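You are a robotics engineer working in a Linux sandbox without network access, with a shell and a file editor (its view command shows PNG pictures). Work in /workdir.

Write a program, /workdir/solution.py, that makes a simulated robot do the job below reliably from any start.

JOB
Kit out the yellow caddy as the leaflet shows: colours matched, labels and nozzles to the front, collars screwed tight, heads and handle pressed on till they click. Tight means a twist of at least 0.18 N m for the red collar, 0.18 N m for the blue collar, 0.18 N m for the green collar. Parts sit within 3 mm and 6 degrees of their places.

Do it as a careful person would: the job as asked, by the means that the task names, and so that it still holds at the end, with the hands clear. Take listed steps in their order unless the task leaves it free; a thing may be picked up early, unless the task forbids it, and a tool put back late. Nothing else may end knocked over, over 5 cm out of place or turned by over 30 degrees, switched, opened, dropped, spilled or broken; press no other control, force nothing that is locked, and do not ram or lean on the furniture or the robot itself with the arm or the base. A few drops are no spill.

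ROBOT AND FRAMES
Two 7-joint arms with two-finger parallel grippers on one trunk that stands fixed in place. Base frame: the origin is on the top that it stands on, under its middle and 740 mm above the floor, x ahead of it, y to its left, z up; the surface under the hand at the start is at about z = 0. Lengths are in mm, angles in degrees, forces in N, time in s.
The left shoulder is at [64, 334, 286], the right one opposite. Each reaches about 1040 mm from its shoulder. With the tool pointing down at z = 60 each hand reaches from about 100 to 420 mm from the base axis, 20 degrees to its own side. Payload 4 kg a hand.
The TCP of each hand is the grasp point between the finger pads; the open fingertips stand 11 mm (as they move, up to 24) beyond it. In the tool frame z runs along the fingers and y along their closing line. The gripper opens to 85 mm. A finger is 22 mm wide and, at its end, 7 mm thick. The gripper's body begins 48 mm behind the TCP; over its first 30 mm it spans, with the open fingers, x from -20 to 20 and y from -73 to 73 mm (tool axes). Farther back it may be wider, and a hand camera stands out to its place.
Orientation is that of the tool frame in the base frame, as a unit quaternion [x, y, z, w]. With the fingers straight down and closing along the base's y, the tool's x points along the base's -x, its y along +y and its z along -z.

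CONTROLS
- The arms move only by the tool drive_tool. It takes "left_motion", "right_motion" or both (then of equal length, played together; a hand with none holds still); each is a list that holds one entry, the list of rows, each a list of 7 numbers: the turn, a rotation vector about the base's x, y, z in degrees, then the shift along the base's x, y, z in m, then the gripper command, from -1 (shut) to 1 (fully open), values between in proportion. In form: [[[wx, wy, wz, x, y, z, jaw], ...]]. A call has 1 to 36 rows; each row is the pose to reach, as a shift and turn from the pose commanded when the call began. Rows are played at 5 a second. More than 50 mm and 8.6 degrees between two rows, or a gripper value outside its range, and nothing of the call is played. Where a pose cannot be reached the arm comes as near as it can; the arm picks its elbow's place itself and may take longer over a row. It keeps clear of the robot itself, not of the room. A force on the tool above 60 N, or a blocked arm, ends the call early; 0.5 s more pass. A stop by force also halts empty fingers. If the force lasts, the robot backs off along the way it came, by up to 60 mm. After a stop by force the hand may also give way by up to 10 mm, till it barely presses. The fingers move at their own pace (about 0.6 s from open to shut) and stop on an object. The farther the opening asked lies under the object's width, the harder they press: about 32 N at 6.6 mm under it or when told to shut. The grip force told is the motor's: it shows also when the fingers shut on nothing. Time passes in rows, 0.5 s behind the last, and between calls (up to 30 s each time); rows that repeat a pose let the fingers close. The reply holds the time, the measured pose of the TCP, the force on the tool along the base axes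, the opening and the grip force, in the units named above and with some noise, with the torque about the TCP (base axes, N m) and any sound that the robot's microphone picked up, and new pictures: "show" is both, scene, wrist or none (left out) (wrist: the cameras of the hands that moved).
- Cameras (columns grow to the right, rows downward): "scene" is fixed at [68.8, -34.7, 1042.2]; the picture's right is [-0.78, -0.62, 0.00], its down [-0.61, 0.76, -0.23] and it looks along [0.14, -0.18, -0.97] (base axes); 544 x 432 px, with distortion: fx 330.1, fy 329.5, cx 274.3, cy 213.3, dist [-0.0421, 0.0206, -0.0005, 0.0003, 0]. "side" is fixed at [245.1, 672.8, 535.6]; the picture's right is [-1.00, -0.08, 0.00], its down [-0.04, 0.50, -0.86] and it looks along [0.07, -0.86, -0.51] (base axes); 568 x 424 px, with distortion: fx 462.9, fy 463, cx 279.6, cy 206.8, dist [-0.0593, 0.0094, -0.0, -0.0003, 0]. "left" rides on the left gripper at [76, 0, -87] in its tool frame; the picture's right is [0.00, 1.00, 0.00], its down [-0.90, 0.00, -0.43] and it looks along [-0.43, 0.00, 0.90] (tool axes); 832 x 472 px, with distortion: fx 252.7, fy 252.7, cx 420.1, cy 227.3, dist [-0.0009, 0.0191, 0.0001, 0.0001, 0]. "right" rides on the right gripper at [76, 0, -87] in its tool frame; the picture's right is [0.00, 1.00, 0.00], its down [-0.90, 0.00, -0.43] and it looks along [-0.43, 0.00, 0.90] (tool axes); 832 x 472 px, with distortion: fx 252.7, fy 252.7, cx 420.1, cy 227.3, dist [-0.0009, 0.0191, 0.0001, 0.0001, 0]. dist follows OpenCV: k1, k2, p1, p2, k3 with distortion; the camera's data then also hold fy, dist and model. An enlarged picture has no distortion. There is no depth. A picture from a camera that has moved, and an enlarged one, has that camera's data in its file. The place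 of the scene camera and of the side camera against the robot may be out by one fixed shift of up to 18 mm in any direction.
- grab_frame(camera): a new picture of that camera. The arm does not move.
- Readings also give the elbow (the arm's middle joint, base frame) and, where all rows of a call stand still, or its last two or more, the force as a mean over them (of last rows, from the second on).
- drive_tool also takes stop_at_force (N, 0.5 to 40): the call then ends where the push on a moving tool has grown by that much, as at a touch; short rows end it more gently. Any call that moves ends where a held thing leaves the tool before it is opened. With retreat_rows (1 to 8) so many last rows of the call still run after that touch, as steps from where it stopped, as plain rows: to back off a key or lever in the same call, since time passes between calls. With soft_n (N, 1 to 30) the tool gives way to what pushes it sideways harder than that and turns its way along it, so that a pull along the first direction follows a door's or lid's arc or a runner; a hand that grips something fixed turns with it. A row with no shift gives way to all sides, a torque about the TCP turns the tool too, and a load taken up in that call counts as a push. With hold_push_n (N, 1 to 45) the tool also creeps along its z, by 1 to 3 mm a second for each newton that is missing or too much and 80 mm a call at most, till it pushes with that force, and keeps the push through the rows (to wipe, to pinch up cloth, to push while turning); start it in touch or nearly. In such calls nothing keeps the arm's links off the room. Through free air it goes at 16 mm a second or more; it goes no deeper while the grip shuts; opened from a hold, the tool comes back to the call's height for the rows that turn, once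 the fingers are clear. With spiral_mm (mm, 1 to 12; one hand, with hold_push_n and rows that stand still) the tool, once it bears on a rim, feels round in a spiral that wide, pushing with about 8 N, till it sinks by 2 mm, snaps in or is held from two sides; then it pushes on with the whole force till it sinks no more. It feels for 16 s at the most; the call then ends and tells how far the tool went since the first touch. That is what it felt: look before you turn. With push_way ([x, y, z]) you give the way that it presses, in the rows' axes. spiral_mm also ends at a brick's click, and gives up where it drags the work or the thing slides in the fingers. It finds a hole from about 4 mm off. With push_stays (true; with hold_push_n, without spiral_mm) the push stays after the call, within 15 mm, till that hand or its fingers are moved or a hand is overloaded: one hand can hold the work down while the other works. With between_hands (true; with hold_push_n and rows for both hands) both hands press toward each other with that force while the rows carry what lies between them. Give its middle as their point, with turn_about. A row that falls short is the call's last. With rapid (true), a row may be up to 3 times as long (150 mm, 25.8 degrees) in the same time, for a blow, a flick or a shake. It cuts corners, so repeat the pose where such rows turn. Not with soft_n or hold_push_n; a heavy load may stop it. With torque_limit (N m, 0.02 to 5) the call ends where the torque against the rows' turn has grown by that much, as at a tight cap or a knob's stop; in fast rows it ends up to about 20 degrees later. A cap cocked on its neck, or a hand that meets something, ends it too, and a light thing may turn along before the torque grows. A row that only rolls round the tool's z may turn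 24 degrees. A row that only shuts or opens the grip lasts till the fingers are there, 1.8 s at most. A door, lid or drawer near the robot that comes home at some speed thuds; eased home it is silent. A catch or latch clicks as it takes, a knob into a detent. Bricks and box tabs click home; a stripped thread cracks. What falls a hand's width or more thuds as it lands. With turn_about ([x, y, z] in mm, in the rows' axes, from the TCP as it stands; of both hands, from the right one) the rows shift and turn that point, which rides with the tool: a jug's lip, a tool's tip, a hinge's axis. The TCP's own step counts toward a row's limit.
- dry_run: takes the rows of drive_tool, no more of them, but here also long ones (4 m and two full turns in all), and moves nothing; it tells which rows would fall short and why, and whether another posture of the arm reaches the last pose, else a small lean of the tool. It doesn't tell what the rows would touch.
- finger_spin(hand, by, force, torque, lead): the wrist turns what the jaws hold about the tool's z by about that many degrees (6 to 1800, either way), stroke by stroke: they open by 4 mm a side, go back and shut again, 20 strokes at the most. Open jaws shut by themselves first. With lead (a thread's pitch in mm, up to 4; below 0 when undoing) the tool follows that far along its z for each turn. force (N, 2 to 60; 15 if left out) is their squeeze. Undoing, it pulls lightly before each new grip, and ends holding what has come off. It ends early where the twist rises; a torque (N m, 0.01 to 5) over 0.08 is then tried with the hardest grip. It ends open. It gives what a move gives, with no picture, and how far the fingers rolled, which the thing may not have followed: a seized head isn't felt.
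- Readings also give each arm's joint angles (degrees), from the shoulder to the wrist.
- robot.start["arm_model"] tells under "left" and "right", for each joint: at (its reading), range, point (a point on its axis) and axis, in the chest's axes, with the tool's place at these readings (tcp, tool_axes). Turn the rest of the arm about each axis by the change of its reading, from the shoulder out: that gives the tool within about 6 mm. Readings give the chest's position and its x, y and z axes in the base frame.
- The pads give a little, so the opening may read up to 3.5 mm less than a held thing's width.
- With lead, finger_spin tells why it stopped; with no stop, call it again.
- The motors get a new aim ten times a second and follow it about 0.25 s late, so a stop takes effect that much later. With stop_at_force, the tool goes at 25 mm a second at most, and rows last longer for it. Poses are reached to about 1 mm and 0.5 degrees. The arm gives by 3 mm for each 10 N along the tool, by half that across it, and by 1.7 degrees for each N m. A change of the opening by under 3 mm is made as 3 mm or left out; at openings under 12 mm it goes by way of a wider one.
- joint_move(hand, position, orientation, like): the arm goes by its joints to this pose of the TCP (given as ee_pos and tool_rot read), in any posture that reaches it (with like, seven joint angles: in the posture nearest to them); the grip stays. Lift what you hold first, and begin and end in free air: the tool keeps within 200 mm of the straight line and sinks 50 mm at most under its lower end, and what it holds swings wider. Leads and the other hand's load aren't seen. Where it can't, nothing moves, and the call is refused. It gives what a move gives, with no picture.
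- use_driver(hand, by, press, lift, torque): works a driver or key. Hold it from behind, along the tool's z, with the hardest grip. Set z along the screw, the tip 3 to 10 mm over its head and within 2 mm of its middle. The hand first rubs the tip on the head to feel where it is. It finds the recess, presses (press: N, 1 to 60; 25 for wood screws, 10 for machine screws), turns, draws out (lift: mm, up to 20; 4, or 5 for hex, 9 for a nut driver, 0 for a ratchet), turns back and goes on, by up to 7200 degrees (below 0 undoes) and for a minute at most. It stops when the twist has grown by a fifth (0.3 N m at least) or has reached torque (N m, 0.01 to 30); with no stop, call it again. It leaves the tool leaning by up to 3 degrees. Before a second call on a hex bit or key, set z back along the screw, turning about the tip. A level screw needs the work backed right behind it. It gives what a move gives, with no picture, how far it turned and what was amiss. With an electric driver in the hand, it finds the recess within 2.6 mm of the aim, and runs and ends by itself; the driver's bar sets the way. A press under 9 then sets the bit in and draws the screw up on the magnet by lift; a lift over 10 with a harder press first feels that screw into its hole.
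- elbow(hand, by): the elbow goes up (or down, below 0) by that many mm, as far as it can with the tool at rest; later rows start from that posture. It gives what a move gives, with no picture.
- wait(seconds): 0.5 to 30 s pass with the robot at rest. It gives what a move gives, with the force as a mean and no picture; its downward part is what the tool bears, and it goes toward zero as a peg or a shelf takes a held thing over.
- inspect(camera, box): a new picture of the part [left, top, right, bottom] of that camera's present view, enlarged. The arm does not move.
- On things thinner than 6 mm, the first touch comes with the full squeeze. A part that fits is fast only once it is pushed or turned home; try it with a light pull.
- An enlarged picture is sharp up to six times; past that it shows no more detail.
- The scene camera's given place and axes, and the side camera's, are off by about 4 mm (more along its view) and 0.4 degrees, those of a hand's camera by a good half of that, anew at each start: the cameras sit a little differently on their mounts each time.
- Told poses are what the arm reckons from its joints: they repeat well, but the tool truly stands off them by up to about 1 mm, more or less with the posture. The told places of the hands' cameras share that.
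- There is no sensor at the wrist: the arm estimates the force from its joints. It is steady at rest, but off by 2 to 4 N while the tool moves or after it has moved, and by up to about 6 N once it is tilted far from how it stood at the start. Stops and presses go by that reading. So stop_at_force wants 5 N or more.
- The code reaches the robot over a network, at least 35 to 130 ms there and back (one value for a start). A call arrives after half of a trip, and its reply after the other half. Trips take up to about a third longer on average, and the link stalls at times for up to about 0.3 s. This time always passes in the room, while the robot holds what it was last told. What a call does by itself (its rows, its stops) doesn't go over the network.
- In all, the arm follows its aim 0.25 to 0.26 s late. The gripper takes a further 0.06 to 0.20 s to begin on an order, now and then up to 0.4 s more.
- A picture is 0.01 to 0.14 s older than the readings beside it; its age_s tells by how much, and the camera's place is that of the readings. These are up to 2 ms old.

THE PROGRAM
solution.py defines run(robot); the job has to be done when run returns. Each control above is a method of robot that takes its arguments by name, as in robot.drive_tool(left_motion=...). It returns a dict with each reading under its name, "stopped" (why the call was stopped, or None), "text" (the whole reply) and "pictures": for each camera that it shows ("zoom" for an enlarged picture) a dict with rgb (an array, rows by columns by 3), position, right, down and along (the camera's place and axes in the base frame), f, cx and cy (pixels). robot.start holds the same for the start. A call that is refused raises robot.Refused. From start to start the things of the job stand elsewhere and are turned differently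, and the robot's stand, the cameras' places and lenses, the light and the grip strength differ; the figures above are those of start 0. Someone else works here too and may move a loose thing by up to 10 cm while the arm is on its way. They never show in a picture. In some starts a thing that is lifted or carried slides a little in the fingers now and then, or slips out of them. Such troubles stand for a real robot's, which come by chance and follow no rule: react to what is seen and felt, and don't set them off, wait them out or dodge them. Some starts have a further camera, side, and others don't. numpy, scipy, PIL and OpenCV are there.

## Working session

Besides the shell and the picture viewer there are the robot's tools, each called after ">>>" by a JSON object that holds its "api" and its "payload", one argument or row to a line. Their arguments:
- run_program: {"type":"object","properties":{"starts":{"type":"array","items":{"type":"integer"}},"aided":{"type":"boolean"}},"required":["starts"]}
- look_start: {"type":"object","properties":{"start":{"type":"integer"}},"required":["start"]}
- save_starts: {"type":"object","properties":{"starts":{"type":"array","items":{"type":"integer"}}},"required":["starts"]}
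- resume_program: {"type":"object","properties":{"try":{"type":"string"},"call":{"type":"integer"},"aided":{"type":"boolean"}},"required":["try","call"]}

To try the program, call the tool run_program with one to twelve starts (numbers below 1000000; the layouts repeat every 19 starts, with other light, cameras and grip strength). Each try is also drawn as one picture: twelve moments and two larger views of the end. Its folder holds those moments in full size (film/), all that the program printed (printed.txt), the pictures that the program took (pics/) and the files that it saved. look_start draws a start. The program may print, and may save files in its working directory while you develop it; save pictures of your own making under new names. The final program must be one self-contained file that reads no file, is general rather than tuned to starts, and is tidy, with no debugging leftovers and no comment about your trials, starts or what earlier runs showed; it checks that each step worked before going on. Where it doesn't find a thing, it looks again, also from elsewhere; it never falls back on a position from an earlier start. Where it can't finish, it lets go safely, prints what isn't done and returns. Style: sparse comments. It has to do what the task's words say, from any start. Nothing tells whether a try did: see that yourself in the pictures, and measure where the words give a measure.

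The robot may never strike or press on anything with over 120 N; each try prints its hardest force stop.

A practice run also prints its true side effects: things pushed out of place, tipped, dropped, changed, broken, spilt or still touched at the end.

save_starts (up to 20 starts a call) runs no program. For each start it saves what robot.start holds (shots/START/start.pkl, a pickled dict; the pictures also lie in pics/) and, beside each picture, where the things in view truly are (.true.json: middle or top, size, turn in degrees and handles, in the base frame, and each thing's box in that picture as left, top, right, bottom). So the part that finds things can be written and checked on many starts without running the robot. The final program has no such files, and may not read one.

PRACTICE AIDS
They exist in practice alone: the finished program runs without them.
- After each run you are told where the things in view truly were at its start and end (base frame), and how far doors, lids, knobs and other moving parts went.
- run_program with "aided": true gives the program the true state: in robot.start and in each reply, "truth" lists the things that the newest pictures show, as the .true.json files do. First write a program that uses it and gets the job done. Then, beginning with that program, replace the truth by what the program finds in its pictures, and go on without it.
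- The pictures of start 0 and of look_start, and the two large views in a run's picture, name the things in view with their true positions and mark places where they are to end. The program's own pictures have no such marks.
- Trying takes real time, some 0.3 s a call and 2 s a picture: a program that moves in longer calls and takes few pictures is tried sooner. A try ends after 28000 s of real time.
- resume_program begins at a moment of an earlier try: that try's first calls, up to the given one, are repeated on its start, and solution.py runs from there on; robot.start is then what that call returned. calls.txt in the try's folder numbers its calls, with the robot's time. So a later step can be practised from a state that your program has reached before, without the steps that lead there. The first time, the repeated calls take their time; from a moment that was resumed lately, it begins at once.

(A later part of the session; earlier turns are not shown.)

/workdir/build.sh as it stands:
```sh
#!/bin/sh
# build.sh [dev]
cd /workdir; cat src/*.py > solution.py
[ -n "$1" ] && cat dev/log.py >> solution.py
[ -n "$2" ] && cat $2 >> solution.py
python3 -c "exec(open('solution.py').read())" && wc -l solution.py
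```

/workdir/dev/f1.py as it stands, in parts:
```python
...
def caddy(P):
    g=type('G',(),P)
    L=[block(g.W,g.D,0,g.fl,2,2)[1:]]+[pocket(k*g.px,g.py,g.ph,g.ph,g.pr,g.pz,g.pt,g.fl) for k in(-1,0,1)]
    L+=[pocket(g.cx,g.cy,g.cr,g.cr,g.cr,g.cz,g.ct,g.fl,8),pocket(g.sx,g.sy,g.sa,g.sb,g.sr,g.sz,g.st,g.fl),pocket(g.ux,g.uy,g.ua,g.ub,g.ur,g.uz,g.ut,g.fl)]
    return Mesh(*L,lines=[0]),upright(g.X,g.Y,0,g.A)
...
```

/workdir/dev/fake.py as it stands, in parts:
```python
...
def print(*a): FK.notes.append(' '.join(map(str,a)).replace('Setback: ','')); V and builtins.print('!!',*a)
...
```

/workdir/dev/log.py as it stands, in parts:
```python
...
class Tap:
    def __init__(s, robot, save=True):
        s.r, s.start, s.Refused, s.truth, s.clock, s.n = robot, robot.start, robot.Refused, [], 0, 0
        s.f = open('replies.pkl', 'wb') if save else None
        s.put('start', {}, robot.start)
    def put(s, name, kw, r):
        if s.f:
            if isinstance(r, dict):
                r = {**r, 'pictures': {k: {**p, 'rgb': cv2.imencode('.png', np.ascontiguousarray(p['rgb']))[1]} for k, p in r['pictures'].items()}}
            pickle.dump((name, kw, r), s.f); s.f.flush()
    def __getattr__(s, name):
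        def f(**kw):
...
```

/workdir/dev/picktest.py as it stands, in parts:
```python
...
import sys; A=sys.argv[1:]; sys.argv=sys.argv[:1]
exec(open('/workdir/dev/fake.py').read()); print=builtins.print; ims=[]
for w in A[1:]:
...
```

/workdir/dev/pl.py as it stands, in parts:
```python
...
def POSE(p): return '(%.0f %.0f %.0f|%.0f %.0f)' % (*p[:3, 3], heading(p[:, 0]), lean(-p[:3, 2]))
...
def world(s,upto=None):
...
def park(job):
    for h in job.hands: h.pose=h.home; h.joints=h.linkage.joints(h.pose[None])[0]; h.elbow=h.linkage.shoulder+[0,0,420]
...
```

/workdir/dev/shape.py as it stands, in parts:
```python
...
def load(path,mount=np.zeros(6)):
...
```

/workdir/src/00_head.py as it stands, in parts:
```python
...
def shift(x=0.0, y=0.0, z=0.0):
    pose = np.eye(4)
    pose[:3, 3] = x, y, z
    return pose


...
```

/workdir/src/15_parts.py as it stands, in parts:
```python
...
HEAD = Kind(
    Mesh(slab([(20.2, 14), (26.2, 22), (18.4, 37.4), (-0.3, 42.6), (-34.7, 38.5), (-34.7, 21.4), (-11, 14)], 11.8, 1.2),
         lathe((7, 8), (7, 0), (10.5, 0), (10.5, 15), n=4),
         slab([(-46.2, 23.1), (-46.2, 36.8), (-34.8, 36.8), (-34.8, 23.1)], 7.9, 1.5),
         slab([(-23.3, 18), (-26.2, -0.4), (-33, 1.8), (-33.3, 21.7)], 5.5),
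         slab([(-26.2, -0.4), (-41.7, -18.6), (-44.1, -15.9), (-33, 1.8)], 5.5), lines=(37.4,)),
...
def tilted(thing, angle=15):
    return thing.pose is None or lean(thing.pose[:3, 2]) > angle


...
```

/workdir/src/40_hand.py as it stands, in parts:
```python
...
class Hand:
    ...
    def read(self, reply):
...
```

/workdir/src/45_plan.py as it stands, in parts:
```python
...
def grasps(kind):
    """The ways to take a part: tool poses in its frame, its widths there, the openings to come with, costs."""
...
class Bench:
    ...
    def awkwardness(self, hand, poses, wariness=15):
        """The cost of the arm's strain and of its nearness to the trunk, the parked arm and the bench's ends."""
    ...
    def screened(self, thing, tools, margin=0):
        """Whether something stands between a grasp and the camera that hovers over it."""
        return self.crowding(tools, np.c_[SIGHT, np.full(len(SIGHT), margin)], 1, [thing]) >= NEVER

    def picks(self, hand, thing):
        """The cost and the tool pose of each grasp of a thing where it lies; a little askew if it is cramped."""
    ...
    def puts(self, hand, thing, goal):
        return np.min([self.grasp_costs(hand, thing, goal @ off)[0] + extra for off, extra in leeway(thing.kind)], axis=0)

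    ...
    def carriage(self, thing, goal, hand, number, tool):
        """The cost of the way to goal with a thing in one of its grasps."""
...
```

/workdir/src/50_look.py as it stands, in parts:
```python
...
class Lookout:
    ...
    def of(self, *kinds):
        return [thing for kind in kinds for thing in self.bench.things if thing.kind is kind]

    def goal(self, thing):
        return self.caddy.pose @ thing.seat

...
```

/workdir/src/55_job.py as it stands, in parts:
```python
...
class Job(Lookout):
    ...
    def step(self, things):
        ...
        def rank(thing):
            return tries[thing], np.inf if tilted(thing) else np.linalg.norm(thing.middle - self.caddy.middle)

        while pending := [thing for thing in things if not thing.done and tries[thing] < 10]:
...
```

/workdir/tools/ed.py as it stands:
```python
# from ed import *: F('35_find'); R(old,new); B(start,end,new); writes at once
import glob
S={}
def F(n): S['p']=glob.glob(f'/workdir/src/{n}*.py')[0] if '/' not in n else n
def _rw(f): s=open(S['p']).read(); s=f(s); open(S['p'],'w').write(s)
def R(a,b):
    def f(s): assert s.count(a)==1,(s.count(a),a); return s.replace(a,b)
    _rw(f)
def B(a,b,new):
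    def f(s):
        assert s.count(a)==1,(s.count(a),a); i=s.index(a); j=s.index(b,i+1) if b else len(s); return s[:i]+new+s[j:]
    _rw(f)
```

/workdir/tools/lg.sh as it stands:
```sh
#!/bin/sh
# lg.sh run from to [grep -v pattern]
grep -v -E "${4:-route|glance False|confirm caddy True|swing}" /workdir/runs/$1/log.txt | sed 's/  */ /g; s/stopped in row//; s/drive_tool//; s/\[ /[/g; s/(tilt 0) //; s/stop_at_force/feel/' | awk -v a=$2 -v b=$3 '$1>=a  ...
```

>>> {"api": "run_program", "payload": {
  "starts": [55,56,57,60],
  "aided": true
}}

```text
start 55: the program ran to its end; ended at 1055 s after 682 calls; force stops 0; side effects: none; picture: runs/024_start55/film.png
truly, at the start (base frame, mm): cleaning caddy middle [288.0, 58.0, 29.0], turned -92.0 degrees; red-banded sprayer bottle middle [370.0, 307.0, 70.0], turned -85.0 degrees; dip tube middle [354.0, -201.0, 88.0], turned -113.0 degrees; blue-banded sprayer bottle middle [439.0, 191.0, 70.0], turned 10.0 degrees; dip tube middle [328.0, -260.0, 88.0], turned -113.0 degrees; green-banded sprayer bottle middle [252.0, 445.0, 70.0], turned 103.0 degrees; dip tube middle [303.0, -318.0, 88.0], turned -113.0 degrees; scrubbing brush middle [426.0, -5.0, 59.0], turned -21.0 degrees; pumice block middle [138.0, 115.0, 38.0], turned -102.0 degrees; red collar middle [193.0, -201.0, 19.0], turned -113.0 degrees; red trigger head middle [233.0, -288.0, 46.0], turned -113.0 degrees; blue collar middle [167.0, -259.0, 19.0], turned -113.0 degrees; blue trigger head middle [285.0, -171.0, 46.0], turned -113.0 degrees; green collar middle [218.0, -142.0, 19.0], turned -113.0 degrees; green trigger head middle [259.0, -229.0, 46.0], turned -114.0 degrees; caddy handle middle [374.0, -312.0, 125.0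], turned -113.0 degrees
truly, at the end (base frame, mm): cleaning caddy middle [288.0, 58.0, 29.0], turned -92.0 degrees; red-banded sprayer bottle middle [253.0, 152.0, 82.0], turned -92.0 degrees; dip tube middle [250.0, 60.0, 103.0], turned -69.0 degrees; blue-banded sprayer bottle middle [249.0, 60.0, 82.0], turned -92.0 degrees; dip tube middle [253.0, 151.0, 103.0], turned 8.0 degrees; green-banded sprayer bottle middle [246.0, -33.0, 82.0], turned -93.0 degrees; dip tube middle [247.0, -33.0, 103.0], turned -105.0 degrees; scrubbing brush middle [332.0, 149.0, 71.0], turned 4.0 degrees; pumice block middle [327.0, -35.0, 50.0], turned 88.0 degrees; red collar middle [253.0, 152.0, 146.0], turned -107.0 degrees; red trigger head middle [243.0, 151.0, 169.0], turned -92.0 degrees; blue collar middle [249.0, 60.0, 146.0], turned -90.0 degrees; blue trigger head middle [240.0, 60.0, 170.0], turned -92.0 degrees; green collar middle [246.0, -33.0, 146.0], turned -176.0 degrees; green trigger head middle [236.0, -33.0, 170.0], turned -92.0 degrees; caddy handle middle [330.0, 57.0, 129.0], turned -92.0 degrees
682: The caddy is kitted out.

start 56: the program ran to its end; ended at 1048 s after 658 calls; force stops 0; side effects: none; picture: runs/024_start56/film.png
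truly, at the start (base frame, mm): cleaning caddy middle [283.0, -27.0, 29.0], turned -87.0 degrees; red-banded sprayer bottle middle [170.0, 216.0, 70.0], turned -93.0 degrees; dip tube middle [336.0, -228.0, 88.0], turned -87.0 degrees; blue-banded sprayer bottle middle [412.0, 122.0, 70.0], turned -77.0 degrees; dip tube middle [339.0, -292.0, 88.0], turned -87.0 degrees; green-banded sprayer bottle middle [443.0, -57.0, 70.0], turned -85.0 degrees; dip tube middle [342.0, -355.0, 88.0], turned -87.0 degrees; scrubbing brush middle [188.0, 357.0, 59.0], turned 59.0 degrees; pumice block middle [310.0, 255.0, 38.0], turned -146.0 degrees; red collar middle [191.0, -299.0, 19.0], turned -87.0 degrees; red trigger head middle [266.0, -359.0, 46.0], turned -87.0 degrees; blue collar middle [176.0, -366.0, 19.0], turned 5.0 degrees; blue trigger head middle [260.0, -231.0, 46.0], turned -87.0 degrees; green collar middle [188.0, -235.0, 19.0], turned -87.0 degrees; green trigger head middle [263.0, -295.0, 46.0], turned -87.0 degrees; caddy handle middle [403.0, -319.0, 125.0], turned -87.0 degrees
truly, at the end (base frame, mm): cleaning caddy middle [283.0, -27.0, 29.0], turned -88.0 degrees; red-banded sprayer bottle middle [241.0, 63.0, 82.0], turned -87.0 degrees; dip tube middle [241.0, 64.0, 103.0], turned -81.0 degrees; blue-banded sprayer bottle middle [245.0, -29.0, 82.0], turned -89.0 degrees; dip tube middle [245.0, -29.0, 103.0], turned -31.0 degrees; green-banded sprayer bottle middle [249.0, -121.0, 82.0], turned -88.0 degrees; dip tube middle [249.0, -121.0, 103.0], turned -35.0 degrees; scrubbing brush middle [321.0, 66.0, 71.0], turned 90.0 degrees; pumice block middle [330.0, -118.0, 50.0], turned -87.0 degrees; red collar middle [241.0, 63.0, 146.0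], turned -87.0 degrees; red trigger head middle [231.0, 64.0, 169.0], turned -88.0 degrees; blue collar middle [245.0, -29.0, 146.0], turned -39.0 degrees; blue trigger head middle [235.0, -29.0, 169.0], turned -87.0 degrees; green collar middle [249.0, -121.0, 146.0], turned -64.0 degrees; green trigger head middle [239.0, -121.0, 170.0], turned -88.0 degrees; caddy handle middle [325.0, -26.0, 129.0], turned -88.0 degrees
658: The caddy is kitted out.

start 57: the program ran to its end; ended at 1375 s after 842 calls; force stops 0; side effects: none; picture: runs/024_start57/film.png
truly, at the start (base frame, mm): cleaning caddy middle [288.0, -56.0, 29.0], turned -88.0 degrees; red-banded sprayer bottle middle [264.0, 165.0, 70.0], turned 107.0 degrees; dip tube middle [286.0, -316.0, 88.0], turned -59.0 degrees; blue-banded sprayer bottle middle [442.0, -36.0, 70.0], turned 81.0 degrees; dip tube middle [319.0, -371.0, 88.0], turned -59.0 degrees; green-banded sprayer bottle middle [128.0, 49.0, 70.0], turned 128.0 degrees; dip tube middle [352.0, -426.0, 88.0], turned -59.0 degrees; scrubbing brush middle [118.0, 258.0, 59.0], turned 175.0 degrees; pumice block middle [343.0, 179.0, 38.0], turned 169.0 degrees; red collar middle [192.0, -446.0, 19.0], turned -59.0 degrees; red trigger head middle [287.0, -464.0, 46.0], turned -59.0 degrees; blue collar middle [224.0, -501.0, 19.0], turned -59.0 degrees; blue trigger head middle [221.0, -354.0, 46.0], turned -59.0 degrees; green collar middle [159.0, -391.0, 19.0], turned -59.0 degrees; green trigger head middle [233.0, -398.0, 20.0], turned -104.0 degrees; caddy handle middle [389.0, -364.0, 125.0], turned -59.0 degrees
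truly, at the end (base frame, mm): cleaning caddy middle [288.0, -56.0, 29.0], turned -88.0 degrees; red-banded sprayer bottle middle [246.0, 35.0, 82.0], turned -88.0 degrees; dip tube middle [247.0, 34.0, 103.0], turned 2.0 degrees; blue-banded sprayer bottle middle [251.0, -58.0, 82.0], turned -88.0 degrees; dip tube middle [251.0, -58.0, 103.0], turned 7.0 degrees; green-banded sprayer bottle middle [255.0, -150.0, 82.0], turned -88.0 degrees; dip tube middle [254.0, -149.0, 103.0], turned 5.0 degrees; scrubbing brush middle [327.0, 36.0, 71.0], turned -101.0 degrees; pumice block middle [334.0, -147.0, 50.0], turned -88.0 degrees; red collar middle [246.0, 35.0, 146.0], turned -115.0 degrees; red trigger head middle [237.0, 34.0, 170.0], turned -89.0 degrees; blue collar middle [251.0, -58.0, 146.0], turned 37.0 degrees; blue trigger head middle [241.0, -59.0, 169.0], turned -89.0 degrees; green collar middle [255.0, -150.0, 146.0], turned -115.0 degrees; green trigger head middle [245.0, -150.0, 169.0], turned -88.0 degrees; caddy handle middle [330.0, -55.0, 129.0], turned -88.0 degrees
842: The caddy is kitted out.

start 60: the program ran to its end; ended at 1578 s after 990 calls; force stops 0; side effects: none; picture: runs/024_start60/film.png
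truly, at the start (base frame, mm): cleaning caddy middle [317.0, -81.0, 29.0], turned -88.0 degrees; red-banded sprayer bottle middle [394.0, 154.0, 70.0], turned 65.0 degrees; dip tube middle [332.0, -299.0, 88.0], turned -94.0 degrees; blue-banded sprayer bottle middle [156.0, 260.0, 70.0], turned 56.0 degrees; dip tube middle [327.0, -362.0, 88.0], turned -94.0 degrees; green-banded sprayer bottle middle [457.0, 18.0, 70.0], turned -56.0 degrees; dip tube middle [322.0, -426.0, 88.0], turned -94.0 degrees; scrubbing brush middle [443.0, 241.0, 59.0], turned 144.0 degrees; pumice block middle [292.0, 160.0, 38.0], turned 125.0 degrees; red collar middle [159.0, -352.0, 19.0], turned -128.0 degrees; red trigger head middle [247.0, -421.0, 46.0], turned -94.0 degrees; blue collar middle [175.0, -416.0, 19.0], turned -94.0 degrees; blue trigger head middle [256.0, -293.0, 46.0], turned -94.0 degrees; green collar middle [184.0, -288.0, 19.0], turned -94.0 degrees; green trigger head middle [252.0, -357.0, 46.0], turned -94.0 degrees; caddy handle middle [388.0, -397.0, 125.0], turned -94.0 degrees
truly, at the end (base frame, mm): cleaning caddy middle [317.0, -81.0, 29.0], turned -89.0 degrees; red-banded sprayer bottle middle [276.0, 11.0, 82.0], turned -89.0 degrees; dip tube middle [277.0, 11.0, 103.0], turned -33.0 degrees; blue-banded sprayer bottle middle [280.0, -82.0, 82.0], turned -90.0 degrees; dip tube middle [279.0, -81.0, 103.0], turned -44.0 degrees; green-banded sprayer bottle middle [281.0, -174.0, 82.0], turned -91.0 degrees; dip tube middle [282.0, -173.0, 103.0], turned -31.0 degrees; scrubbing brush middle [356.0, 12.0, 71.0], turned 114.0 degrees; pumice block middle [361.0, -172.0, 50.0], turned 92.0 degrees; red collar middle [276.0, 11.0, 146.0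], turned -160.0 degrees; red trigger head middle [267.0, 10.0, 171.0], turned -89.0 degrees; blue collar middle [280.0, -82.0, 146.0], turned -90.0 degrees; blue trigger head middle [269.0, -82.0, 169.0], turned -89.0 degrees; green collar middle [281.0, -174.0, 146.0], turned 124.0 degrees; green trigger head middle [271.0, -174.0, 170.0], turned -89.0 degrees; caddy handle middle [359.0, -80.0, 129.0], turned -89.0 degrees
319: Setback: the green collar slipped out
990: The caddy is kitted out.
```

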